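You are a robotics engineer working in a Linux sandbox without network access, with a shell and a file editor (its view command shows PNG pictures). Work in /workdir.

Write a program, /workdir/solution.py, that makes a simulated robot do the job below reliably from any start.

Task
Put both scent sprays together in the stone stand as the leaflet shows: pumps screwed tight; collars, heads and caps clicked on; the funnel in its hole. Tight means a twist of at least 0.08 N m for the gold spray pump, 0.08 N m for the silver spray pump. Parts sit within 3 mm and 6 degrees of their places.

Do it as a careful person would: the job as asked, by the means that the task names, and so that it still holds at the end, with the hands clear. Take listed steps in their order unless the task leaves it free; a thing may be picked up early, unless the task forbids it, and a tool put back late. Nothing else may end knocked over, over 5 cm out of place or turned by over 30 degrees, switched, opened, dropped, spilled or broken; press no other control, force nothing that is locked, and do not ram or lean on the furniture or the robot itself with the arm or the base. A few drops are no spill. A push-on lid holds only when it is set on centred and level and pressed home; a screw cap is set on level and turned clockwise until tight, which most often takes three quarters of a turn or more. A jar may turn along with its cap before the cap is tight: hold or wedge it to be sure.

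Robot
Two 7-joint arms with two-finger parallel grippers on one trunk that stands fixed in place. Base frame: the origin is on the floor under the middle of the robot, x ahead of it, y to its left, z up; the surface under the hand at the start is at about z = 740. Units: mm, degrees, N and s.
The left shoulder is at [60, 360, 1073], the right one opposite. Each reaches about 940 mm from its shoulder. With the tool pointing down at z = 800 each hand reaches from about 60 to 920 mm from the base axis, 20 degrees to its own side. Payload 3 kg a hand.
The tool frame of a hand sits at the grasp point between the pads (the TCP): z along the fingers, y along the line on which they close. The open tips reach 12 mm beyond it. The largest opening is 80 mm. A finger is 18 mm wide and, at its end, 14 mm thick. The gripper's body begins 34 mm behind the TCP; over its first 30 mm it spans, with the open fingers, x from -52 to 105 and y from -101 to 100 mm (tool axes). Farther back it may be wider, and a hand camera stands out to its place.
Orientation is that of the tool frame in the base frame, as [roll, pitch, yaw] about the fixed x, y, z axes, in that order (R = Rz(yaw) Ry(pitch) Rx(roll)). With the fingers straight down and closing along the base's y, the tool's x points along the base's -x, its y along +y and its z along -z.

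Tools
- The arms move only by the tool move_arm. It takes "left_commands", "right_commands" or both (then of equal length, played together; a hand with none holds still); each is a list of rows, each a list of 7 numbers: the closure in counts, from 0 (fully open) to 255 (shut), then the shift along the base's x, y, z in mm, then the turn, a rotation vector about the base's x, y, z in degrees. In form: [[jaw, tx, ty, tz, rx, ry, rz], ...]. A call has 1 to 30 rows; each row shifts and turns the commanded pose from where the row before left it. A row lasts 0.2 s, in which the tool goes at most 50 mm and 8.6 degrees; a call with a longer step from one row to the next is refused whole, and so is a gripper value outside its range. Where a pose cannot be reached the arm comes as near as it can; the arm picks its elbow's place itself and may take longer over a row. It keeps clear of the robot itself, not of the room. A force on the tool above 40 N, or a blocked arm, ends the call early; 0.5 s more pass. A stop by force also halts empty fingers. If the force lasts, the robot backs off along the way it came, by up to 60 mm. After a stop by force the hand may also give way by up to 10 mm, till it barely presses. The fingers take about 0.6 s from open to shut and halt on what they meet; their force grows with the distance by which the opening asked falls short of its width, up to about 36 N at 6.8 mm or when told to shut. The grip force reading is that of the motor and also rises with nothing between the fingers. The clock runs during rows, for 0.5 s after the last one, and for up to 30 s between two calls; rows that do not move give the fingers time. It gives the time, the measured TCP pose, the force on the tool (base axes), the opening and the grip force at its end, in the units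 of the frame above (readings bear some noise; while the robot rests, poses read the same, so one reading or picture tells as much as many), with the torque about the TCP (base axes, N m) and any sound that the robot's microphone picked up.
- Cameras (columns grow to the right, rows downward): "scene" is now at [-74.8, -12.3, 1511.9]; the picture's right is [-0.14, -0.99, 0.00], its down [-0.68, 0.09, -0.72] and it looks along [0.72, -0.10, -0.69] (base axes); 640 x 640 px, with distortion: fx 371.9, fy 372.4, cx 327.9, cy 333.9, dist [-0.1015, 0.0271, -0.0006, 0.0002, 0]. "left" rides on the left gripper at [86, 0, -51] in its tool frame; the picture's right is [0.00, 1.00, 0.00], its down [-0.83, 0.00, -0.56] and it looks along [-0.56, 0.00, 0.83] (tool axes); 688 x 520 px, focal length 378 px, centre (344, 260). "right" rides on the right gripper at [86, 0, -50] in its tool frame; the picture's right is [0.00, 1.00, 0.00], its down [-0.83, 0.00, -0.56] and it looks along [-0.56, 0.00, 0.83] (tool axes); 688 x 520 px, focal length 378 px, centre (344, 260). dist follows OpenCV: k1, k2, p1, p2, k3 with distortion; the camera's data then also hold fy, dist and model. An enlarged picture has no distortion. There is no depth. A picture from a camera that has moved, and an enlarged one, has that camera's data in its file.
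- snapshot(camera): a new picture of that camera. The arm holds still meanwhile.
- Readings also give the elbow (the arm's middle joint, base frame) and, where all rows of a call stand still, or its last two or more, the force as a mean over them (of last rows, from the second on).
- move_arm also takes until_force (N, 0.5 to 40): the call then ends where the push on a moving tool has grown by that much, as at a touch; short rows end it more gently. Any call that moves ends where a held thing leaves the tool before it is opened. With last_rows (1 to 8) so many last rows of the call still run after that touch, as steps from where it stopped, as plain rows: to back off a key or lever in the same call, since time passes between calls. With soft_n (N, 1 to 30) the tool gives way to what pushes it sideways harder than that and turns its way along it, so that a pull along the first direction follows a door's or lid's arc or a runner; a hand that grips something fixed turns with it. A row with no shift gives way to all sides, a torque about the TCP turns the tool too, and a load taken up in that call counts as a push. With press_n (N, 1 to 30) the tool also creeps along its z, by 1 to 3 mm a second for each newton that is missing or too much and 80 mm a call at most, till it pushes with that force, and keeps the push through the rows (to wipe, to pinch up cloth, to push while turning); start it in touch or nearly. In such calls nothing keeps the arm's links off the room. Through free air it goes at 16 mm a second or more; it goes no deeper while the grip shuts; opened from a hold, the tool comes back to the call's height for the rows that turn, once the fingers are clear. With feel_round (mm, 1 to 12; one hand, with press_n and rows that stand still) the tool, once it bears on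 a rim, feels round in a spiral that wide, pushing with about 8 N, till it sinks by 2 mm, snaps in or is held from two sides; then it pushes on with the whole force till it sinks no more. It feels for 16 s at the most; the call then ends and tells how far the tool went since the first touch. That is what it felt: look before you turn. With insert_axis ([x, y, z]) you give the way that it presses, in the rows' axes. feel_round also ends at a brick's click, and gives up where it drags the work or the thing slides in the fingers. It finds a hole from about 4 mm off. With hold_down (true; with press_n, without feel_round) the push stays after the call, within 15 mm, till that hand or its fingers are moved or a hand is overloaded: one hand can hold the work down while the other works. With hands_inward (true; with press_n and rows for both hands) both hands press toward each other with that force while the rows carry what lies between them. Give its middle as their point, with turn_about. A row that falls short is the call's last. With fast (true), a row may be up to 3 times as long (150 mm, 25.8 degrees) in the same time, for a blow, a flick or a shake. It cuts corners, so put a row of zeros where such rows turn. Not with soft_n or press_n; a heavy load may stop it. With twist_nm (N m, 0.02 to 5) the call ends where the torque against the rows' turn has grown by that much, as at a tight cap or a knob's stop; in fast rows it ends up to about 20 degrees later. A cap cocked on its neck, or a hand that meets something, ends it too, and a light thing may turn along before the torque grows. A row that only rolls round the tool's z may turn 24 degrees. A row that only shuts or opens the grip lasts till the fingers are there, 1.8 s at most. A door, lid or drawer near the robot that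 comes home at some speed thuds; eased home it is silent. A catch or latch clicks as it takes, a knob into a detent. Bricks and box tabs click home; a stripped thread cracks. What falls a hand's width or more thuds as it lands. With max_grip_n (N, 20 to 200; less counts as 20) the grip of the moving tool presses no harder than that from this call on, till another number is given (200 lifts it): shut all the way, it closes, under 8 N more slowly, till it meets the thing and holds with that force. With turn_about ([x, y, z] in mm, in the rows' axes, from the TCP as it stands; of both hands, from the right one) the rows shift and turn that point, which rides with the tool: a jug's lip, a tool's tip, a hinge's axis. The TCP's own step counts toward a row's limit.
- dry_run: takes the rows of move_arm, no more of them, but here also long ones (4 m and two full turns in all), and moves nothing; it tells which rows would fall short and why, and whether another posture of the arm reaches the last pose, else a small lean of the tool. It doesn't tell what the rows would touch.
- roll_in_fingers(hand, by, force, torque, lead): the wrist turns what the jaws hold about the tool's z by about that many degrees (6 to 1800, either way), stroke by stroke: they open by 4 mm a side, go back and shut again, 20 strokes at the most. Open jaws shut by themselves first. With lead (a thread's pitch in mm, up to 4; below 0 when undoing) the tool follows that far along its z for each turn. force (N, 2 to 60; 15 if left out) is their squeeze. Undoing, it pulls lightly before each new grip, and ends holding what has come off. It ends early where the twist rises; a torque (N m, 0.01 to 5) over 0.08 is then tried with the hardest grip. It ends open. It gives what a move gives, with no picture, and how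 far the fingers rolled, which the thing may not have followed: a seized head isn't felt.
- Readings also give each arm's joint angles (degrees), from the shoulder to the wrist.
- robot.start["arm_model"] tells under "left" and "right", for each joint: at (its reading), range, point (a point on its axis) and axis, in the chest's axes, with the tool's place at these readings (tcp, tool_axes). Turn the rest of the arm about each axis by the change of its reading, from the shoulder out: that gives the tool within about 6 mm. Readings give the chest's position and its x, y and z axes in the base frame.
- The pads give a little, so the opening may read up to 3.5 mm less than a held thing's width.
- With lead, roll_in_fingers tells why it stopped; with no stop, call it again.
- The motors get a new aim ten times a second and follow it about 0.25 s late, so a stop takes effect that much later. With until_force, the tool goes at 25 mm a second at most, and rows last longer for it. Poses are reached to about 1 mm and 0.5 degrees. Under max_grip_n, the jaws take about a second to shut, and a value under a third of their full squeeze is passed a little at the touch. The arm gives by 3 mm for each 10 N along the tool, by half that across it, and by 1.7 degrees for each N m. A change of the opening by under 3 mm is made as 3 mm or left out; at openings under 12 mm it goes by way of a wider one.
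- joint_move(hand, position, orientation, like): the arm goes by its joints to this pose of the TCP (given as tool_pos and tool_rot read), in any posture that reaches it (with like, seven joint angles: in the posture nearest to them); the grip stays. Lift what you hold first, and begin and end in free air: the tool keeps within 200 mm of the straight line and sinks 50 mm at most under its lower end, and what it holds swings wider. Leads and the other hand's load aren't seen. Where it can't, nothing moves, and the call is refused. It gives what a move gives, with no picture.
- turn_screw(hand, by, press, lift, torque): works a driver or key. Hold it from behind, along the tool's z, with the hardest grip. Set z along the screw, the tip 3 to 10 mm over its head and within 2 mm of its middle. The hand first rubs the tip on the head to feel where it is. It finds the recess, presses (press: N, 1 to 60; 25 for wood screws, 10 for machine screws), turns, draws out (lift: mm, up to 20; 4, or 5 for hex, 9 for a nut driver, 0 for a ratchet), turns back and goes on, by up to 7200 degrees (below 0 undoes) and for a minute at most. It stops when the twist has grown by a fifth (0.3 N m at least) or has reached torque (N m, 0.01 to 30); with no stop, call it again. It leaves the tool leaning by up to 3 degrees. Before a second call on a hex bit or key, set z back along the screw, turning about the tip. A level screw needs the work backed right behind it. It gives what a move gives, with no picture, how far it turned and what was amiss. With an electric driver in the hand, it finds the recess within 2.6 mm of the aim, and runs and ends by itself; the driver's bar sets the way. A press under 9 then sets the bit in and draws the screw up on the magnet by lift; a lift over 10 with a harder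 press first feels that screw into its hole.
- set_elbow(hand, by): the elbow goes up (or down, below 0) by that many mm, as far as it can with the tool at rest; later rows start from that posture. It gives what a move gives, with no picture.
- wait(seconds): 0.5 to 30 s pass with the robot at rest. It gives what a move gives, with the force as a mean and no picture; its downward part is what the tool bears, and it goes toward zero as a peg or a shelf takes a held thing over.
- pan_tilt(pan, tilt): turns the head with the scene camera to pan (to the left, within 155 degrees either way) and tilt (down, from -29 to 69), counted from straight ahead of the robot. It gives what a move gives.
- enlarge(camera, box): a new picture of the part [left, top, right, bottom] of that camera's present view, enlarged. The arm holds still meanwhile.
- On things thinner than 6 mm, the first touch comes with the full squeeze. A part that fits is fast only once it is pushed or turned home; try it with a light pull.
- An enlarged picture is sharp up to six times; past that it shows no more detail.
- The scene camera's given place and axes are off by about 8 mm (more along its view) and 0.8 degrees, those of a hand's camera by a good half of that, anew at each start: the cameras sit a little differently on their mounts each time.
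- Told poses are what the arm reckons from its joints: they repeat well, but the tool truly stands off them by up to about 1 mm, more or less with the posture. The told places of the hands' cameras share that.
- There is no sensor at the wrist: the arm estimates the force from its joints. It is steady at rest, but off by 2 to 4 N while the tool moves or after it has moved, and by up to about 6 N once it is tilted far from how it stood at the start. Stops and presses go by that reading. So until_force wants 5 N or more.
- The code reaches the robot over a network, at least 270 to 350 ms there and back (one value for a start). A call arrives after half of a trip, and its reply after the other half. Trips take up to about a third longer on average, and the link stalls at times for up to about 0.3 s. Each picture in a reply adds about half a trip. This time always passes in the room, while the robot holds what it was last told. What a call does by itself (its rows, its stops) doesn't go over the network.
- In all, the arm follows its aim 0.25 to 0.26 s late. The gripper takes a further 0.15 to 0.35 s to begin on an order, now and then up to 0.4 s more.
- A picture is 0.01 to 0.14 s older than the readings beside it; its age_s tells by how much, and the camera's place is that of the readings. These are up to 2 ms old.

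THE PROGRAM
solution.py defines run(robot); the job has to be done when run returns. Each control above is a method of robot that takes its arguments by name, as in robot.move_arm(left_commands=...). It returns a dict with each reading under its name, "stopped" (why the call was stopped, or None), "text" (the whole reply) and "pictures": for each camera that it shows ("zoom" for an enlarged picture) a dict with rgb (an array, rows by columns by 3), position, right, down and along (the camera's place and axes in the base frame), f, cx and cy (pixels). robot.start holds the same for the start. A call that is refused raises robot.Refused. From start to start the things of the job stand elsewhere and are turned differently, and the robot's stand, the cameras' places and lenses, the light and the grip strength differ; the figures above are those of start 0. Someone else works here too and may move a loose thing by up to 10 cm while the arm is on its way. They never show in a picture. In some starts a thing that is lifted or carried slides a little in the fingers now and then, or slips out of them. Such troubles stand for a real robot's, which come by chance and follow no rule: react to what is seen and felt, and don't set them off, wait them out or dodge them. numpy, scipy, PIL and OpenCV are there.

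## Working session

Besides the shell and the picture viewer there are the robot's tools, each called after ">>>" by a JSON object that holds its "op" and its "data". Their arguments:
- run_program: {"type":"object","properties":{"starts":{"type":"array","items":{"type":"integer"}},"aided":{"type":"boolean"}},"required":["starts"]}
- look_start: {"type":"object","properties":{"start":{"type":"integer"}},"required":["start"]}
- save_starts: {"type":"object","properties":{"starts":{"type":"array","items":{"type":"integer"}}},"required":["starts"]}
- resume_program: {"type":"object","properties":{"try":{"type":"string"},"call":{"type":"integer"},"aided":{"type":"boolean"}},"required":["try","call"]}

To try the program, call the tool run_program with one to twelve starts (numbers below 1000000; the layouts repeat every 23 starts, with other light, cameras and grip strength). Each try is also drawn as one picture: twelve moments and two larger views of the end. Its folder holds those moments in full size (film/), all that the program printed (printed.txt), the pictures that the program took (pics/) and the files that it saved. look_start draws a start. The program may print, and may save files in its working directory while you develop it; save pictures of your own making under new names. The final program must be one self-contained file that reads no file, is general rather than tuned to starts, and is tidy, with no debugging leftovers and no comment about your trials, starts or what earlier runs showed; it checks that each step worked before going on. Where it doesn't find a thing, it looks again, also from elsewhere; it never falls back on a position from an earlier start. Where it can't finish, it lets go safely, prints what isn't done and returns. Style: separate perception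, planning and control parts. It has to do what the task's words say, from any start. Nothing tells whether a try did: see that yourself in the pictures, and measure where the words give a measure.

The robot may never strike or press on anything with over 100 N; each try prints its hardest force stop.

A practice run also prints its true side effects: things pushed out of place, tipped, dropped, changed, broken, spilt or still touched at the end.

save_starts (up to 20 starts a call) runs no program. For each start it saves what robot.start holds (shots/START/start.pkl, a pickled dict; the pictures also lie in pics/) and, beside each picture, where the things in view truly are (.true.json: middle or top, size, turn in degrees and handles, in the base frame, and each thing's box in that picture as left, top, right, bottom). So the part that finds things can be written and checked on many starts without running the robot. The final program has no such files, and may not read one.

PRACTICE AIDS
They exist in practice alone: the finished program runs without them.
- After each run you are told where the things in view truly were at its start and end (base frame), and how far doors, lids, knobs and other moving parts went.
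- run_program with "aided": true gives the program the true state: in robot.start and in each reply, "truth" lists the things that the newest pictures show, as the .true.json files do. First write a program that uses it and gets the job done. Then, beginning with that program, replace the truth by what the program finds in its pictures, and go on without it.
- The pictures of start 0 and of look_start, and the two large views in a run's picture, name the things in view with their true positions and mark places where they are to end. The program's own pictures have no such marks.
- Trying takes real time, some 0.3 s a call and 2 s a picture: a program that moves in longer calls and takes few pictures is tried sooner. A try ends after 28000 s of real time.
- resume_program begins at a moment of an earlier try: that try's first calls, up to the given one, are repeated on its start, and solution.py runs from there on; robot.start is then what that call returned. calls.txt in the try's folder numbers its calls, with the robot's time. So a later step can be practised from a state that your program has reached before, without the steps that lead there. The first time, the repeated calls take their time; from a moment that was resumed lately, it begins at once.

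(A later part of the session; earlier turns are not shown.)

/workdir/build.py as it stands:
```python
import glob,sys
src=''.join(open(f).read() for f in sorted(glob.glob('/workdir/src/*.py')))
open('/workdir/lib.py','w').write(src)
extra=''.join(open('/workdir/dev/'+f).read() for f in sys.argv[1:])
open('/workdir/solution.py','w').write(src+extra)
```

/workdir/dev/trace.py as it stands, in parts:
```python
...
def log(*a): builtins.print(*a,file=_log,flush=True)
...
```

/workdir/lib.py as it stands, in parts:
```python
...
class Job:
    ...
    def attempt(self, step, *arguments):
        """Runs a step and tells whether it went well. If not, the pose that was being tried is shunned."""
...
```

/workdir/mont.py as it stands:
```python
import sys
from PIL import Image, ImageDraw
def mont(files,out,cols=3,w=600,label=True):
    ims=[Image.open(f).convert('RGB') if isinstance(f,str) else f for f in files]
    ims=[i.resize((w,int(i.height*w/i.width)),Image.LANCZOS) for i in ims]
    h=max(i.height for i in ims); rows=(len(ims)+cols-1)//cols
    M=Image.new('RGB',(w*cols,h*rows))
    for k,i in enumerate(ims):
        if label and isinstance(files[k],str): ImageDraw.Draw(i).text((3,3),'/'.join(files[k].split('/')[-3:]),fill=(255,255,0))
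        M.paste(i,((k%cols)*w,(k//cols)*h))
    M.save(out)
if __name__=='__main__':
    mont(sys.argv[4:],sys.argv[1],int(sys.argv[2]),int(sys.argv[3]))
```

View /workdir/tmp/m.png

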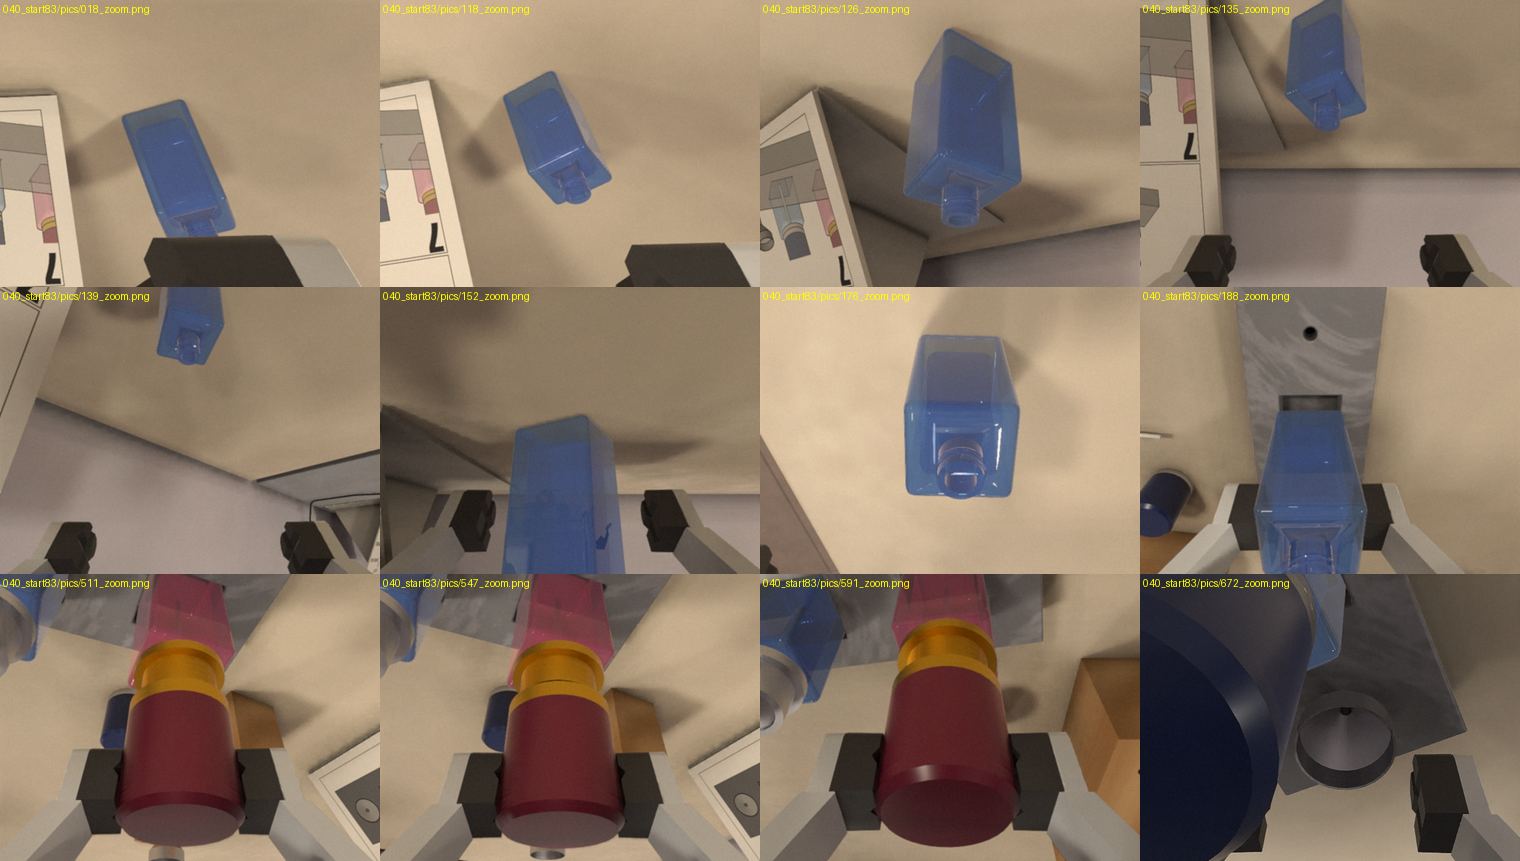

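>>> {"op": "run_program", "data": {"starts": [85,86,87,88,89,90,91,92,93,94,95,98]}}

```text
start 85: the program ran to its end; ended at 884 s after 492 calls; force stops 0; side effects: none; picture: runs/041_start85/film.png
truly, at the start (base frame, mm): stone stand middle [708.0, -31.0, 753.0], turned 174.0 degrees; pink flacon middle [656.0, 360.0, 777.0], turned -153.0 degrees; blue flacon middle [617.0, 65.0, 777.0], turned -83.0 degrees; little funnel middle [735.0, -225.0, 800.0], turned -90.0 degrees; gold spray pump middle [706.0, 175.0, 751.0], turned 70.0 degrees; gold collar middle [757.0, 267.0, 747.0], turned -22.0 degrees; gold spray head middle [648.0, 199.0, 748.0], turned 99.0 degrees; red flacon cap middle [675.0, -214.0, 758.0], turned -26.0 degrees; silver spray pump middle [510.0, -157.0, 751.0], turned -33.0 degrees; silver collar middle [771.0, 57.0, 747.0], turned 114.0 degrees; silver spray head middle [540.0, 130.0, 748.0], turned 42.0 degrees; blue flacon cap middle [552.0, -70.0, 758.0], turned -136.0 degrees; scent spray leaflet middle [950.0, 111.0, 873.0], turned -96.0 degrees
truly, at the end (base frame, mm): stone stand middle [708.0, -31.0, 753.0], turned 174.0 degrees; pink flacon middle [760.0, -37.0, 785.0], turned 174.0 degrees; blue flacon middle [690.0, -30.0, 785.0], turned -6.0 degrees; little funnel middle [639.0, -24.0, 768.0], turned -77.0 degrees; gold spray pump middle [760.0, -37.0, 798.0], turned -91.0 degrees; gold collar middle [760.0, -37.0, 818.0], turned 6.0 degrees; gold spray head middle [760.0, -37.0, 835.0], turned 129.0 degrees; red flacon cap middle [760.0, -37.0, 833.0], turned -11.0 degrees; silver spray pump middle [690.0, -30.0, 798.0], turned -45.0 degrees; silver collar middle [690.0, -30.0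, 818.0], turned 113.0 degrees; silver spray head middle [690.0, -30.0, 835.0], turned 42.0 degrees; blue flacon cap middle [690.0, -30.0, 833.0], turned -165.0 degrees
Both sprays are put together.

start 86: the program ran to its end; ended at 852 s after 482 calls; force stops 0; side effects: none; picture: runs/041_start86/film.png
truly, at the start (base frame, mm): stone stand middle [730.0, 135.0, 753.0], turned 86.0 degrees; pink flacon middle [707.0, 368.0, 777.0], turned 179.0 degrees; blue flacon middle [784.0, 279.0, 777.0], turned -27.0 degrees; little funnel middle [785.0, -175.0, 800.0], turned -90.0 degrees; gold spray pump middle [546.0, 87.0, 751.0], turned -163.0 degrees; gold collar middle [605.0, 443.0, 747.0], turned 155.0 degrees; gold spray head middle [593.0, 304.0, 748.0], turned -117.0 degrees; red flacon cap middle [585.0, -144.0, 758.0], turned -165.0 degrees; silver spray pump middle [627.0, -214.0, 751.0], turned 4.0 degrees; silver collar middle [852.0, 305.0, 747.0], turned -165.0 degrees; silver spray head middle [829.0, 207.0, 748.0], turned 176.0 degrees; blue flacon cap middle [648.0, -32.0, 758.0], turned -22.0 degrees
truly, at the end (base frame, mm): stone stand middle [730.0, 135.0, 753.0], turned 86.0 degrees; pink flacon middle [726.0, 82.0, 785.0], turned 176.0 degrees; blue flacon middle [732.0, 153.0, 785.0], turned -94.0 degrees; little funnel middle [736.0, 205.0, 768.0], turned -135.0 degrees; red flacon cap middle [726.0, 82.0, 833.0], turned -150.0 degrees; silver collar middle [732.0, 153.0, 818.0], turned 148.0 degrees; blue flacon cap middle [732.0, 153.0, 833.0], turned -7.0 degrees
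Both sprays are put together.

start 87: the program ran to its end; ended at 902 s after 505 calls; force stops 0; side effects: none; picture: runs/041_start87/film.png
truly, at the start (base frame, mm): stone stand middle [670.0, 48.0, 753.0], turned 93.0 degrees; pink flacon middle [810.0, 129.0, 777.0], turned 169.0 degrees; blue flacon middle [794.0, 218.0, 777.0], turned 44.0 degrees; little funnel middle [785.0, -275.0, 800.0], turned -90.0 degrees; gold spray pump middle [651.0, -148.0, 751.0], turned -59.0 degrees; gold collar middle [631.0, 198.0, 747.0], turned -176.0 degrees; gold spray head middle [643.0, -268.0, 748.0], turned -46.0 degrees; red flacon cap middle [582.0, -3.0, 758.0], turned 125.0 degrees; silver spray pump middle [892.0, -191.0, 751.0], turned 179.0 degrees; silver collar middle [572.0, 249.0, 747.0], turned -97.0 degrees; silver spray head middle [695.0, 239.0, 748.0], turned 139.0 degrees; blue flacon cap middle [824.0, -84.0, 758.0], turned -47.0 degrees
truly, at the end (base frame, mm): stone stand middle [671.0, 48.0, 753.0], turned 93.0 degrees; pink flacon middle [674.0, -4.0, 785.0], turned 93.0 degrees; blue flacon middle [671.0, 66.0, 785.0], turned 3.0 degrees; little funnel middle [667.0, 118.0, 768.0], turned -102.0 degrees; gold spray pump middle [674.0, -4.0, 798.0], turned 104.0 degrees; gold collar middle [674.0, -4.0, 818.0], turned 169.0 degrees; gold spray head middle [674.0, -4.0, 835.0], turned -30.0 degrees; red flacon cap middle [674.0, -4.0, 833.0], turned 79.0 degrees; silver spray pump middle [671.0, 66.0, 798.0], turned -74.0 degrees; silver collar middle [671.0, 66.0, 818.0], turned -112.0 degrees; silver spray head middle [671.0, 66.0, 835.0], turned 123.0 degrees; blue flacon cap middle [671.0, 66.0, 833.0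], turned -17.0 degrees
Both sprays are put together.

start 88: the program ran to its end; ended at 929 s after 510 calls; force stops 0; side effects: none; picture: runs/041_start88/film.png
truly, at the start (base frame, mm): stone stand middle [511.0, 151.0, 753.0], turned 170.0 degrees; pink flacon middle [696.0, -67.0, 777.0], turned 145.0 degrees; blue flacon middle [770.0, 100.0, 777.0], turned 70.0 degrees; little funnel middle [735.0, -275.0, 800.0], turned -90.0 degrees; gold spray pump middle [497.0, -117.0, 751.0], turned -2.0 degrees; gold collar middle [508.0, -46.0, 747.0], turned -4.0 degrees; gold spray head middle [546.0, -252.0, 748.0], turned -82.0 degrees; red flacon cap middle [663.0, 3.0, 758.0], turned -66.0 degrees; silver spray pump middle [641.0, -255.0, 751.0], turned 169.0 degrees; silver collar middle [826.0, 368.0, 747.0], turned 95.0 degrees; silver spray head middle [598.0, 321.0, 748.0], turned 94.0 degrees; blue flacon cap middle [617.0, -67.0, 758.0], turned 106.0 degrees
truly, at the end (base frame, mm): stone stand middle [511.0, 151.0, 753.0], turned 170.0 degrees; pink flacon middle [563.0, 142.0, 785.0], turned 170.0 degrees; blue flacon middle [494.0, 154.0, 785.0], turned 81.0 degrees; little funnel middle [442.0, 163.0, 768.0], turned -57.0 degrees; gold collar middle [563.0, 142.0, 818.0], turned -19.0 degrees; red flacon cap middle [563.0, 142.0, 833.0], turned -65.0 degrees; silver spray pump middle [494.0, 154.0, 798.0], turned 0.0 degrees; silver collar middle [494.0, 154.0, 818.0], turned 16.0 degrees; silver spray head middle [494.0, 154.0, 835.0], turned 63.0 degrees; blue flacon cap middle [494.0, 154.0, 833.0], turned 107.0 degrees
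Both sprays are put together.

start 89: the program ran to its end; ended at 875 s after 498 calls; force stops 0; side effects: none; picture: runs/041_start89/film.png
truly, at the start (base frame, mm): stone stand middle [611.0, -127.0, 753.0], turned 82.0 degrees; pink flacon middle [777.0, 183.0, 777.0], turned 147.0 degrees; blue flacon middle [866.0, 310.0, 777.0], turned -98.0 degrees; little funnel middle [735.0, -325.0, 800.0], turned -90.0 degrees; gold spray pump middle [783.0, 67.0, 751.0], turned 62.0 degrees; gold collar middle [685.0, 193.0, 747.0], turned -56.0 degrees; gold spray head middle [601.0, 193.0, 748.0], turned 137.0 degrees; red flacon cap middle [624.0, 32.0, 758.0], turned 4.0 degrees; silver spray pump middle [743.0, -3.0, 751.0], turned 5.0 degrees; silver collar middle [594.0, 333.0, 747.0], turned -157.0 degrees; silver spray head middle [720.0, -78.0, 748.0], turned -174.0 degrees; blue flacon cap middle [498.0, -110.0, 758.0], turned 171.0 degrees
truly, at the end (base frame, mm): stone stand middle [611.0, -127.0, 753.0], turned 82.0 degrees; pink flacon middle [604.0, -178.0, 785.0], turned 82.0 degrees; blue flacon middle [614.0, -110.0, 785.0], turned 172.0 degrees; little funnel middle [620.0, -58.0, 768.0], turned -105.0 degrees; gold spray pump middle [604.0, -178.0, 798.0], turned 134.0 degrees; gold collar middle [604.0, -178.0, 818.0], turned -56.0 degrees; gold spray head middle [604.0, -178.0, 835.0], turned 167.0 degrees; red flacon cap middle [604.0, -178.0, 833.0], turned -12.0 degrees; silver spray pump middle [614.0, -110.0, 798.0], turned -131.0 degrees; silver collar middle [614.0, -110.0, 818.0], turned -141.0 degrees; silver spray head middle [614.0, -110.0, 835.0], turned -147.0 degrees; blue flacon cap middle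 [614.0, -110.0, 833.0], turned 111.0 degrees
silver head: it isn't between the fingers
Both sprays are put together.

start 90: the program ran to its end; ended at 1194 s after 669 calls; force stops 0; side effects: none; picture: runs/041_start90/film.png
truly, at the start (base frame, mm): stone stand middle [527.0, 35.0, 753.0], turned -76.0 degrees; pink flacon middle [772.0, 336.0, 777.0], turned 175.0 degrees; blue flacon middle [846.0, 418.0, 777.0], turned 166.0 degrees; little funnel middle [735.0, -175.0, 800.0], turned -90.0 degrees; gold spray pump middle [686.0, 45.0, 751.0], turned -164.0 degrees; gold collar middle [623.0, 380.0, 747.0], turned -24.0 degrees; gold spray head middle [806.0, 185.0, 748.0], turned -38.0 degrees; red flacon cap middle [613.0, -130.0, 758.0], turned -94.0 degrees; silver spray pump middle [683.0, -44.0, 750.0], turned -133.0 degrees; silver collar middle [658.0, 450.0, 747.0], turned -151.0 degrees; silver spray head middle [535.0, -89.0, 748.0], turned 6.0 degrees; blue flacon cap middle [690.0, -304.0, 758.0], turned -44.0 degrees; scent spray leaflet middle [937.0, 61.0, 873.0], turned -88.0 degrees
truly, at the end (base frame, mm): stone stand middle [527.0, 36.0, 753.0], turned -76.0 degrees; pink flacon middle [515.0, 87.0, 785.0], turned 104.0 degrees; blue flacon middle [532.0, 18.0, 785.0], turned -166.0 degrees; little funnel middle [544.0, -32.0, 768.0], turned -59.0 degrees; gold spray pump middle [515.0, 87.0, 798.0], turned 120.0 degrees; gold collar middle [515.0, 87.0, 818.0], turned -59.0 degrees; gold spray head middle [515.0, 87.0, 835.0], turned -128.0 degrees; red flacon cap middle [515.0, 87.0, 833.0], turned -48.0 degrees; silver spray pump middle [532.0, 18.0, 798.0], turned -46.0 degrees; silver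 collar middle [532.0, 18.0, 818.0], turned 163.0 degrees; blue flacon cap middle [532.0, 18.0, 833.0], turned 1.0 degrees
silver pump: it isn't between the fingers
blue cap: it slipped out of the fingers
blue cap: the fingers shut to 26.3 mm, not on the part
blue cap: it slipped out of the fingers
Both sprays are put together.

start 91: the program ran to its end; ended at 929 s after 501 calls; force stops 0; side effects: none; picture: runs/041_start91/film.png
truly, at the start (base frame, mm): stone stand middle [640.0, 153.0, 753.0], turned -167.0 degrees; pink flacon middle [801.0, 420.0, 777.0], turned -75.0 degrees; blue flacon middle [566.0, 266.0, 777.0], turned -103.0 degrees; little funnel middle [735.0, -225.0, 800.0], turned -90.0 degrees; gold spray pump middle [495.0, -120.0, 751.0], turned -125.0 degrees; gold collar middle [753.0, 259.0, 747.0], turned -76.0 degrees; gold spray head middle [712.0, 68.0, 748.0], turned -160.0 degrees; red flacon cap middle [801.0, -62.0, 758.0], turned 48.0 degrees; silver spray pump middle [641.0, 16.0, 751.0], turned -60.0 degrees; silver collar middle [636.0, -65.0, 747.0], turned 100.0 degrees; silver spray head middle [450.0, -193.0, 748.0], turned 116.0 degrees; blue flacon cap middle [662.0, -198.0, 758.0], turned 45.0 degrees
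truly, at the end (base frame, mm): stone stand middle [641.0, 153.0, 753.0], turned -167.0 degrees; pink flacon middle [692.0, 165.0, 785.0], turned -167.0 degrees; blue flacon middle [624.0, 149.0, 785.0], turned -77.0 degrees; little funnel middle [573.0, 138.0, 768.0], turned -62.0 degrees; gold spray pump middle [692.0, 165.0, 798.0], turned 60.0 degrees; gold collar middle [692.0, 165.0, 818.0], turned -77.0 degrees; gold spray head middle [692.0, 165.0, 835.0], turned -131.0 degrees; red flacon cap middle [692.0, 165.0, 833.0], turned 92.0 degrees; silver spray pump middle [624.0, 149.0, 798.0], turned 89.0 degrees; silver collar middle [624.0, 149.0, 818.0], turned 108.0 degrees; silver spray head middle [624.0, 149.0, 835.0], turned 161.0 degrees; blue flacon cap middle [624.0, 149.0, 833.0], turned 91.0 degrees
Both sprays are put together.

start 92: the program ran to its end; ended at 987 s after 524 calls; force stops 0; side effects: none; picture: runs/041_start92/film.png
truly, at the start (base frame, mm): stone stand middle [458.0, 128.0, 753.0], turned 124.0 degrees; pink flacon middle [565.0, -83.0, 777.0], turned -10.0 degrees; blue flacon middle [657.0, 56.0, 777.0], turned -151.0 degrees; little funnel middle [735.0, -325.0, 800.0], turned -90.0 degrees; gold spray pump middle [551.0, -291.0, 751.0], turned 81.0 degrees; gold collar middle [719.0, 211.0, 747.0], turned -94.0 degrees; gold spray head middle [766.0, -63.0, 748.0], turned -113.0 degrees; red flacon cap middle [667.0, -328.0, 758.0], turned 179.0 degrees; silver spray pump middle [474.0, -73.0, 751.0], turned 10.0 degrees; silver collar middle [804.0, 332.0, 747.0], turned -63.0 degrees; silver spray head middle [745.0, 101.0, 748.0], turned 163.0 degrees; blue flacon cap middle [707.0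, -142.0, 758.0], turned 92.0 degrees; scent spray leaflet middle [918.0, -95.0, 873.0], turned -88.0 degrees
truly, at the end (base frame, mm): stone stand middle [458.0, 128.0, 753.0], turned 124.0 degrees; pink flacon middle [487.0, 85.0, 785.0], turned 33.0 degrees; blue flacon middle [449.0, 143.0, 785.0], turned -146.0 degrees; little funnel middle [419.0, 186.0, 768.0], turned -89.0 degrees; gold spray head middle [487.0, 85.0, 835.0], turned -39.0 degrees; red flacon cap middle [487.0, 85.0, 833.0], turned -136.0 degrees; silver spray pump middle [449.0, 143.0, 798.0], turned -104.0 degrees; silver collar middle [449.0, 143.0, 818.0], turned 178.0 degrees; silver spray head middle [449.0, 143.0, 835.0], turned 148.0 degrees; blue flacon cap middle [449.0, 143.0, 833.0], turned 105.0 degrees
silver collar: it slipped out of the fingers
Both sprays are put together.

start 93: the program ran to its end; ended at 3247 s after 2006 calls; force stops 0; side effects: none; picture: runs/041_start93/film.png
truly, at the start (base frame, mm): stone stand middle [650.0, 65.0, 753.0], turned -95.0 degrees; pink flacon middle [618.0, 256.0, 777.0], turned 23.0 degrees; blue flacon middle [730.0, 230.0, 777.0], turned -123.0 degrees; little funnel middle [735.0, -225.0, 800.0], turned -90.0 degrees; gold spray pump middle [574.0, -85.0, 751.0], turned -47.0 degrees; gold collar middle [737.0, 333.0, 747.0], turned -24.0 degrees; gold spray head middle [572.0, -191.0, 748.0], turned 161.0 degrees; red flacon cap middle [483.0, 71.0, 758.0], turned 81.0 degrees; silver spray pump middle [749.0, -30.0, 751.0], turned 34.0 degrees; silver collar middle [743.0, 130.0, 747.0], turned 63.0 degrees; silver spray head middle [639.0, -223.0, 748.0], turned 168.0 degrees; blue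 flacon cap middle [741.0, 70.0, 758.0], turned 80.0 degrees; scent spray leaflet middle [933.0, 131.0, 873.0], turned -100.0 degrees
truly, at the end (base frame, mm): stone stand middle [650.0, 65.0, 753.0], turned -95.0 degrees; pink flacon middle [654.0, 116.0, 785.0], turned -5.0 degrees; blue flacon middle [649.0, 47.0, 785.0], turned 175.0 degrees; little funnel middle [735.0, -225.0, 800.0], turned -90.0 degrees; gold spray pump middle [574.0, -85.0, 751.0], turned -47.0 degrees; gold collar middle [737.0, 333.0, 747.0], turned -24.0 degrees; gold spray head middle [572.0, -191.0, 748.0], turned 161.0 degrees; red flacon cap middle [483.0, 71.0, 758.0], turned 81.0 degrees; silver spray pump middle [360.0, 181.0, 750.0], turned 169.0 degrees; silver collar middle [743.0, 130.0, 747.0], turned 63.0 degrees; silver spray head middle [639.0, -223.0, 748.0], turned 168.0 degrees; blue flacon cap middle [741.0, 70.0, 758.0], turned 80.0 degrees
gold pump: the left hand didn't get there (out of reach)
gold pump: it isn't found
gold pump: the left hand didn't get there (out of reach)
gold pump: the left hand didn't get there (out of reach)
gold pump: the left hand didn't get there (out of reach)
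gold pump: the left hand didn't get there (out of reach)
gold pump: the left hand didn't get there (out of reach)
gold pump: the left hand didn't get there (out of reach)
gold pump: the left hand didn't get there (out of reach)
gold pump: it isn't found
gold pump: the left hand didn't get there (out of reach)
gold pump: the left hand didn't get there (out of reach)
gold pump: the left hand didn't get there (out of reach)
gold pump: the left hand didn't get there (out of reach)
Not done: gold pump, silver pump, gold collar, silver collar, gold head, silver head, red cap, blue cap, funnel

start 94: the program ran to its end; ended at 977 s after 523 calls; force stops 0; side effects: none; picture: runs/041_start94/film.png
truly, at the start (base frame, mm): stone stand middle [420.0, 17.0, 753.0], turned 5.0 degrees; pink flacon middle [717.0, 235.0, 777.0], turned -49.0 degrees; blue flacon middle [691.0, 48.0, 777.0], turned -72.0 degrees; little funnel middle [735.0, -225.0, 800.0], turned -90.0 degrees; gold spray pump middle [554.0, -172.0, 751.0], turned 125.0 degrees; gold collar middle [567.0, 408.0, 747.0], turned 81.0 degrees; gold spray head middle [699.0, 133.0, 748.0], turned 65.0 degrees; red flacon cap middle [801.0, -89.0, 758.0], turned 164.0 degrees; silver spray pump middle [775.0, 19.0, 751.0], turned 160.0 degrees; silver collar middle [636.0, 472.0, 747.0], turned -125.0 degrees; silver spray head middle [686.0, 386.0, 748.0], turned -169.0 degrees; blue flacon cap middle [649.0, -291.0, 758.0], turned -61.0 degrees
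truly, at the end (base frame, mm): stone stand middle [420.0, 17.0, 753.0], turned 5.0 degrees; pink flacon middle [368.0, 12.0, 785.0], turned -84.0 degrees; blue flacon middle [438.0, 18.0, 785.0], turned -176.0 degrees; little funnel middle [490.0, 23.0, 768.0], turned 166.0 degrees; gold spray pump middle [368.0, 12.0, 798.0], turned 137.0 degrees; gold collar middle [368.0, 12.0, 818.0], turned 36.0 degrees; gold spray head middle [368.0, 12.0, 835.0], turned 34.0 degrees; red flacon cap middle [368.0, 12.0, 833.0], turned -150.0 degrees; silver spray pump middle [438.0, 18.0, 798.0], turned -105.0 degrees; silver collar middle [438.0, 18.0, 818.0], turned 172.0 degrees; silver spray head middle [438.0, 18.0, 835.0], turned 162.0 degrees; blue flacon cap middle [438.0, 18.0, 833.0], turned -15.0 degrees
Both sprays are put together.

start 95: the program ran to its end; ended at 901 s after 531 calls; force stops 0; side effects: none; picture: runs/041_start95/film.png
truly, at the start (base frame, mm): stone stand middle [520.0, 100.0, 753.0], turned 32.0 degrees; pink flacon middle [591.0, 332.0, 777.0], turned 6.0 degrees; blue flacon middle [730.0, 351.0, 777.0], turned 168.0 degrees; little funnel middle [735.0, -225.0, 800.0], turned -90.0 degrees; gold spray pump middle [597.0, -111.0, 751.0], turned 27.0 degrees; gold collar middle [687.0, 69.0, 747.0], turned -34.0 degrees; gold spray head middle [758.0, 134.0, 748.0], turned -117.0 degrees; red flacon cap middle [666.0, -214.0, 758.0], turned 51.0 degrees; silver spray pump middle [456.0, -86.0, 751.0], turned 21.0 degrees; silver collar middle [494.0, 307.0, 747.0], turned -7.0 degrees; silver spray head middle [737.0, 8.0, 748.0], turned -38.0 degrees; blue flacon cap middle [671.0, -313.0, 758.0],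 turned 61.0 degrees
truly, at the end (base frame, mm): stone stand middle [520.0, 100.0, 753.0], turned 31.0 degrees; pink flacon middle [476.0, 73.0, 785.0], turned 31.0 degrees; blue flacon middle [536.0, 109.0, 785.0], turned 32.0 degrees; little funnel middle [580.0, 137.0, 768.0], turned -150.0 degrees; gold spray pump middle [476.0, 73.0, 798.0], turned 119.0 degrees; gold collar middle [476.0, 73.0, 818.0], turned -65.0 degrees; gold spray head middle [476.0, 73.0, 835.0], turned -146.0 degrees; red flacon cap middle [476.0, 73.0, 833.0], turned -13.0 degrees; silver spray pump middle [536.0, 109.0, 798.0], turned -105.0 degrees; silver collar middle [536.0, 109.0, 818.0], turned -32.0 degrees; silver spray head middle [536.0, 109.0, 836.0], turned -82.0 degrees; blue flacon cap middle [536.0, 109.0, 833.0], turned 90.0 degrees
gold pump: it slipped out of the fingers
Both sprays are put together.

start 98: the program ran to its end; ended at 878 s after 497 calls; force stops 0; side effects: none; picture: runs/041_start98/film.png
truly, at the start (base frame, mm): stone stand middle [658.0, 242.0, 753.0], turned 175.0 degrees; pink flacon middle [803.0, 213.0, 777.0], turned -113.0 degrees; blue flacon middle [856.0, 346.0, 777.0], turned -78.0 degrees; little funnel middle [785.0, -275.0, 800.0], turned -90.0 degrees; gold spray pump middle [732.0, 149.0, 751.0], turned -28.0 degrees; gold collar middle [641.0, 111.0, 747.0], turned -6.0 degrees; gold spray head middle [561.0, 108.0, 748.0], turned 108.0 degrees; red flacon cap middle [654.0, 1.0, 758.0], turned 34.0 degrees; silver spray pump middle [577.0, -214.0, 751.0], turned -118.0 degrees; silver collar middle [750.0, 62.0, 747.0], turned 129.0 degrees; silver spray head middle [650.0, -50.0, 748.0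], turned -177.0 degrees; blue flacon cap middle [605.0, -125.0, 758.0], turned 122.0 degrees
truly, at the end (base frame, mm): stone stand middle [658.0, 242.0, 753.0], turned 175.0 degrees; pink flacon middle [709.0, 238.0, 785.0], turned 176.0 degrees; blue flacon middle [639.0, 244.0, 785.0], turned -95.0 degrees; little funnel middle [588.0, 248.0, 768.0], turned -135.0 degrees; gold collar middle [709.0, 238.0, 818.0], turned -14.0 degrees; red flacon cap middle [709.0, 238.0, 833.0], turned 49.0 degrees; silver spray pump middle [639.0, 244.0, 798.0], turned 76.0 degrees; silver collar middle [639.0, 244.0, 818.0], turned 108.0 degrees; silver spray head middle [640.0, 244.0, 835.0], turned -117.0 degrees; blue flacon cap middle [639.0, 244.0, 833.0], turned 122.0 degrees
Both sprays are put together.
```

View /workdir/runs/041_start93/film.png

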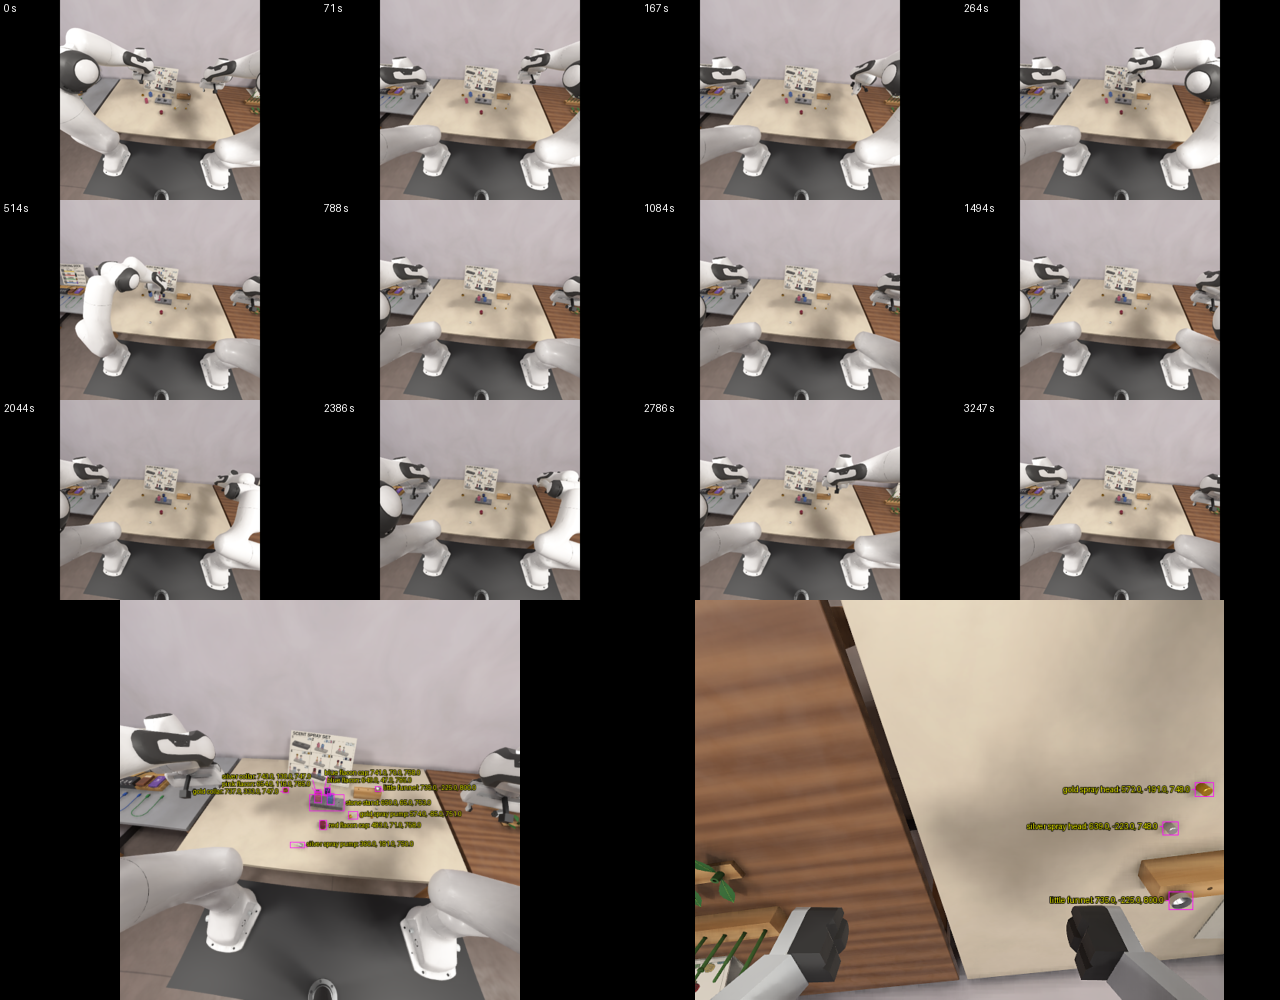

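```bash
cd /workdir; p=runs/041_start93/pics; ls $p | grep png | sed 's/_zoom.png/z/; s/_left.png/L/; s/_right.png/R/' | sort -n | head -150 | tr '\n' ' '; cat $p/001_left.json
```

```text
000L 000R 000_scene.png 001L 002z 003z 004L 005R 006z 007z 008R 014L 015z 016z 018z 019z 020z 021z 022z 029R 030z 031z 033z 034z 035z 036z 037z 039z 045L 046z 047z 054R 055z 056z 063L 069R 070z 071z 072z 078L 084R 085z 086z 087z 089z 095L 096z 097z 098z 104R 110L 111z 118R 119z 125L 131R 132z 157L 163R 164z 165z 171L 172z 178R 179z 180z 186L 192R 193z 194z 195z 200L 206R 207z 208z 209z 215L 216z 217z 223R 228L 229z 235R 236z 241L 247R 248z 253R 254z 256z 260z 278L 283R 284z 285z 286z 287z 293L 294z 299R 300z 301z 307L 312R 313z 314z 319L 325R 326z 327z 328z 333L 334z 335z 341R 346L 347z 352R 353z 359L 364R 365z 372L 373z 374z 379z 385L 386z 388z 390z 392z 394z 397z 403z 407L 412R 413z 414z 416z 417z 422L 423z 428R 429z 430z 436L 441R 442z 443z 448L {"position": [510.6, 228.7, 1084.9], "right": [0.0024, 1.0, 0.0005], "down": [0.8276, -0.0023, 0.5613], "along": [0.5613, -0.001, -0.8276], "f": 378.4, "cx": 344.0, "cy": 260.0, "age_s": 0.035}
```

```bash
cd /workdir && p=runs/041_start93/pics; python3 mont.py tmp/m.png 4 380 $p/014_left.png $p/029_right.png $p/030_zoom.png $p/031_zoom.png $p/033_zoom.png $p/034_zoom.png $p/035_zoom.png $p/046_zoom.png $p/055_zoom.png $p/056_zoom.png $p/070_zoom.png $p/071_zoom.png $p/085_zoom.png $p/086_zoom.png $p/111_zoom.png $p/119_zoom.png; python3 build.py trace.py; cat > dev/stop.py <<'E'

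def main(job):
    for step in (job.prepare, job.recover): job.attempt(step)
    log('KNOWN',[(i.name,i.known) for i in job.world.items])
E
python3 build.py trace.py stop.py
```

```text
(no output)
```

View /workdir/tmp/m.png

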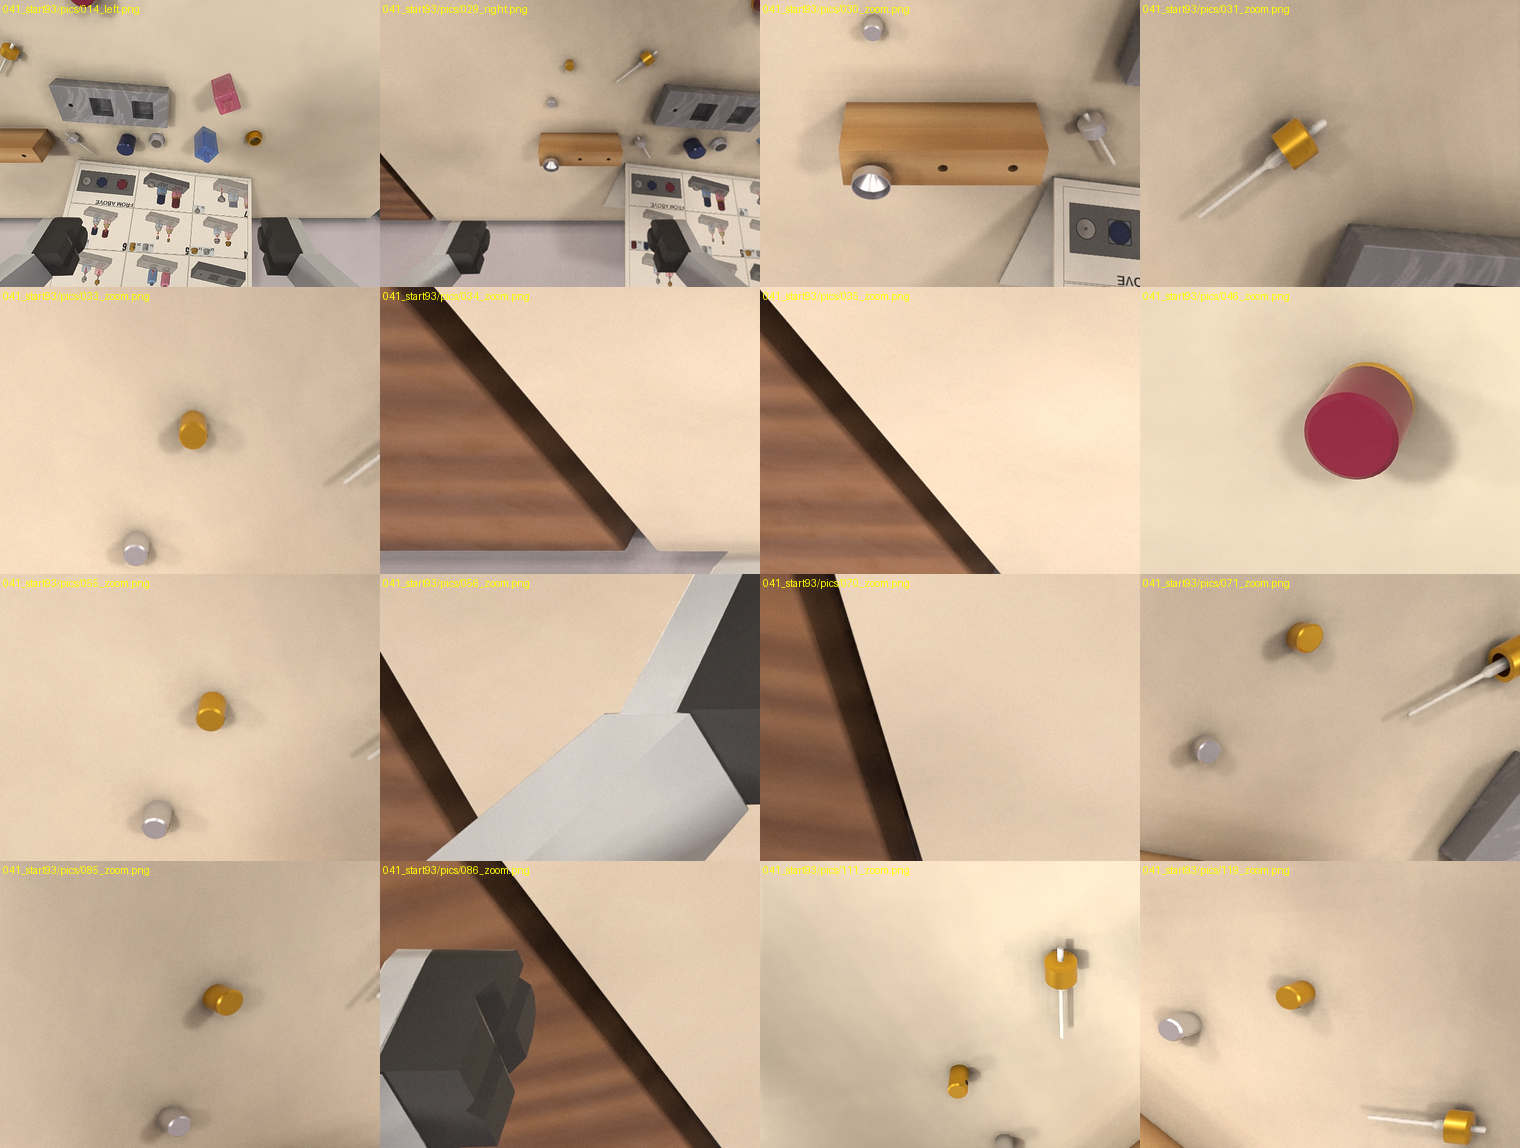

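>>> {"op": "run_program", "data": {"starts": [93], "aided": true}}

```text
start 93: the program ran to its end; ended at 144 s after 107 calls; force stops 0; side effects: none; picture: runs/042_start93/film.png
truly, at the start (base frame, mm): stone stand middle [650.0, 65.0, 753.0], turned -95.0 degrees; pink flacon middle [618.0, 256.0, 777.0], turned 23.0 degrees; blue flacon middle [730.0, 230.0, 777.0], turned -123.0 degrees; little funnel middle [735.0, -225.0, 800.0], turned -90.0 degrees; gold spray pump middle [574.0, -85.0, 751.0], turned -47.0 degrees; gold collar middle [737.0, 333.0, 747.0], turned -24.0 degrees; gold spray head middle [572.0, -191.0, 748.0], turned 161.0 degrees; red flacon cap middle [483.0, 71.0, 758.0], turned 81.0 degrees; silver spray pump middle [749.0, -30.0, 751.0], turned 34.0 degrees; silver collar middle [743.0, 130.0, 747.0], turned 63.0 degrees; silver spray head middle [639.0, -223.0, 748.0], turned 168.0 degrees; blue flacon cap middle [741.0, 70.0, 758.0], turned 80.0 degrees; scent spray leaflet middle [933.0, 131.0, 873.0], turned -100.0 degrees
truly, at the end (base frame, mm): stone stand middle [650.0, 65.0, 753.0], turned -95.0 degrees; pink flacon middle [618.0, 256.0, 777.0], turned 23.0 degrees; blue flacon middle [730.0, 230.0, 777.0], turned -123.0 degrees; little funnel middle [735.0, -225.0, 800.0], turned -90.0 degrees; gold spray pump middle [574.0, -85.0, 751.0], turned -47.0 degrees; gold collar middle [737.0, 333.0, 747.0], turned -24.0 degrees; gold spray head middle [572.0, -191.0, 748.0], turned 161.0 degrees; red flacon cap middle [483.0, 71.0, 758.0], turned 81.0 degrees; silver spray pump middle [749.0, -30.0, 751.0], turned 34.0 degrees; silver collar middle [743.0, 130.0, 747.0], turned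 63.0 degrees; silver spray head middle [639.0, -223.0, 748.0], turned 168.0 degrees; blue flacon cap middle [741.0, 70.0, 758.0], turned 80.0 degrees
```

```bash
cd /workdir && grep -v "^  \[" runs/042_start93/log.txt | cut -c1-220; cat rv.py
```

```text
calib 0.75 [0.39 7.84 4.29] [-0.08 -0.45 -0.14] 
leaflet 0.79 [932.8, 131.0, 740.6] lean 0.0 hd -9.6 T[933.0, 131.0] [740.0, 1005.0] tilt0 
calib 0.73 [ 7.12 -0.49  0.61] [-0.3  -0.2   0.05] 
 recog v3 ['pink flacon', 'red cap'] a2395 -> 0.69 pink flacon [617.7, 255.6, 739.8] lean 0.0 hd 23.3 T[618.0, 256.0] [740.0, 814.0] tilt0 
 recog v4 ['blue flacon', 'blue cap'] a2740 -> 0.72 blue flacon [729.2, 229.9, 739.8] lean 0.0 hd 57.3 T[730.0, 230.0] [740.0, 814.0] tilt0 
 recog v5 ['blue cap'] a1249 -> 0.71 blue cap [740.9, 69.9, 739.9] lean 0.0 hd 1.7 T[741.0, 70.0] [740.0, 777.0] tilt0 
 recog v6 ['rack', 'gold pump', 'gold collar'] a872 -> 0.76 gold collar [736.7, 333.2, 739.8] lean 0.0 hd 0.2 T[737.0, 333.0] [740.0, 755.0] tilt0 
 recog v7 ['stone stand'] a14996 -> 0.76 stone stand [649.7, 64.6, 739.3] lean 0.0 hd -94.8 T[650.0, 65.0] [740.0, 766.0] tilt0 
 recog v8 ['silver pump', 'silver collar', 'funnel'] a561 -> 0.61 silver collar [743.1, 129.5, 739.9] lean 0.0 hd 0.2 T[743.0, 130.0] [740.0, 755.0] tilt0 (1.2s)
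 recog v9 ['silver pump', 'silver head', 'funnel'] a394 -> 0.48 silver pump [779.6, -10.6, 750.3] lean 89.8 hd -147.0 T[749.0, -30.0] [740.0, 761.0] tilt90 (1.2s)
 recog v11 ['rack'] a11972 -> 0.72 rack [734.2, -172.3, 739.8] lean 0.0 hd 89.8  
 recog v12 ['gold pump', 'gold head'] a344 -> 0.57 gold head [554.8, -75.7, 747.1] lean 90.3 hd 43.6 T[572.0, -191.0] [740.0, 756.0] tilt0 
 recog v13 ['gold pump'] a229 -> 0.20 gold pump [578.7, -248.9, 750.5] lean 90.1 hd 97.8 T[574.0, -85.0] [740.0, 761.0] tilt90 
 recog v15 ['gold pump'] a123 -> 0.21 gold pump [786.7, -612.4, 750.0] lean 89.2 hd 1.0 T[574.0, -85.0] [740.0, 761.0] tilt90 
 recog v17 ['funnel'] a762 -> 0.74 funnel [732.7, -227.0, 782.5] lean 0.0 hd -0.7 T[735.0, -225.0] [782.0, 818.0] tilt0 
 recog v18 ['silver head'] a139 -> 0.55 silver head [637.9, -224.5, 740.0] lean 0.0 hd 0.2 T[639.0, -223.0] [740.0, 756.0] tilt0 
 recog v20 ['red cap'] a1306 -> 0.75 red cap [482.8, 70.4, 739.9] lean 0.0 hd 0.4 T[483.0, 71.0] [740.0, 777.0] tilt0 
 recog v21 ['gold pump'] a341 -> 0.30 gold pump [521.8, -218.9, 750.5] lean 90.0 hd 33.1 T[574.0, -85.0] [740.0, 761.0] tilt90 
 recog v23 ['gold pump'] a240 -> 0.23 gold pump [563.2, -248.0, 750.4] lean 89.9 hd 81.0 T[574.0, -85.0] [740.0, 761.0] tilt90 
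 recog v26 ['gold pump'] a274 -> 0.24 gold pump [513.6, -192.4, 750.4] lean 89.9 hd -1.7 T[574.0, -85.0] [740.0, 761.0] tilt90 
 recog v29 ['gold pump'] a290 -> 0.22 gold pump [615.8, -229.6, 750.7] lean 90.3 hd 142.2 T[574.0, -85.0] [740.0, 761.0] tilt90 
 recog v34 ['gold pump'] a286 -> 0.21 gold pump [513.9, -175.8, 750.4] lean 89.8 hd -11.0 T[574.0, -85.0] [740.0, 761.0] tilt90 
 recog v35 ['gold pump'] a132 -> 0.13 gold pump [886.2, -594.5, 750.6] lean 90.1 hd -11.5 T[574.0, -85.0] [740.0, 761.0] tilt90 
 recog v36 ['gold pump'] a174 -> 0.14 gold pump [599.0, -588.6, 750.8] lean 90.5 hd -16.6 T[574.0, -85.0] [740.0, 761.0] tilt90 
 recog v39 ['gold pump'] a301 -> 0.19 gold pump [606.4, -146.0, 750.3] lean 89.7 hd -135.4 T[574.0, -85.0] [740.0, 761.0] tilt90 
 recog v41 ['gold pump'] a290 -> 0.22 gold pump [554.8, -247.6, 750.3] lean 89.8 hd 73.3 T[574.0, -85.0] [740.0, 761.0] tilt90 
 recog v44 ['gold pump'] a274 -> 0.21 gold pump [628.9, -186.1, 750.7] lean 90.3 hd -174.3 T[574.0, -85.0] [740.0, 761.0] tilt90 
KNOWN [('leaflet', True), ('rack', True), ('stone stand', True), ('pink flacon', True), ('blue flacon', True), ('gold pump', False), ('silver pump', True), ('gold collar', True), ('silver collar', True), ('gold head', Tr
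END real 92 cpu 23 calls 107 views 45
# replay helpers for saved views
from dv import *
import sys,cv2
def rundir(d='-'):
    return sorted(glob.glob('/workdir/runs/*'))[-1] if d=='-' else sorted(glob.glob(f'/workdir/runs/{int(str(d).split(":")[0]):03d}_start'+(str(d).split(':')+['*'])[1]))[-1]
def load(d='-'): return pickle.load(open(rundir(d)+'/views.pkl','rb'))
class FakeArm:
    known,carrier=True,None
    def __init__(s,r): s.pose=r['tool']; s.opening=r['opening']; s.side=r['side']
    def rides_on(s,_): return False
    def hand(s): return [Thing(FINGER, s, p) for p in finger_poses(s.opening)] + [Thing(PALM, s, pose())]
def rebuild(r):
    W=World(); arm=FakeArm(r); by={i.name:i for i in W.items}
    for i in W.items:
        if i.name in r['world']:
            P,c=r['world'][i.name]; i.put(P, by[c] if c in by else (arm if c==r['side'] else None))
    rgb=cv2.imdecode(r['jpg'],1)
    v=View(dict(rgb=rgb,f=r['f'],cx=r['c'][0],cy=r['c'][1]),r['cam'],arm.hand()+W.known(),r['tint'])
    return W,by,arm,v
def sheet(V,idx,out='tmp/m.png',cols=4,w=450):
    ims=[]
    for k in idx:
        r=V[k]; W,by,arm,v=rebuild(r); fits=dict(r['fits'])
        for n,P in fits.items(): 
            if by[n].carrier is None or not by[n].known or 1: v.covers[by[n]]=P
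        im=None
        for n,P in fits.items():
            vv=v.without(by[n]); 
            if im is not None: vv.rgb=np.array(im)
            im=overlay(vv,[(by[n].shape,P)],f"{k} "+list(fits)[0])
        ims.append(im if im is not None else overlay(v,[],str(k)))
    mont(ims,out,cols,w)
if __name__=='__main__':
    V=load(sys.argv[1]); idx=[]
    for a in sys.argv[2].split(','):
        idx+=list(range(int(a.split('-')[0]),int(a.split('-')[-1])+1))
    sheet(V,[i for i in idx if i<len(V)],cols=int(sys.argv[3]) if len(sys.argv)>3 else 4,w=int(sys.argv[4]) if len(sys.argv)>4 else 450)
```

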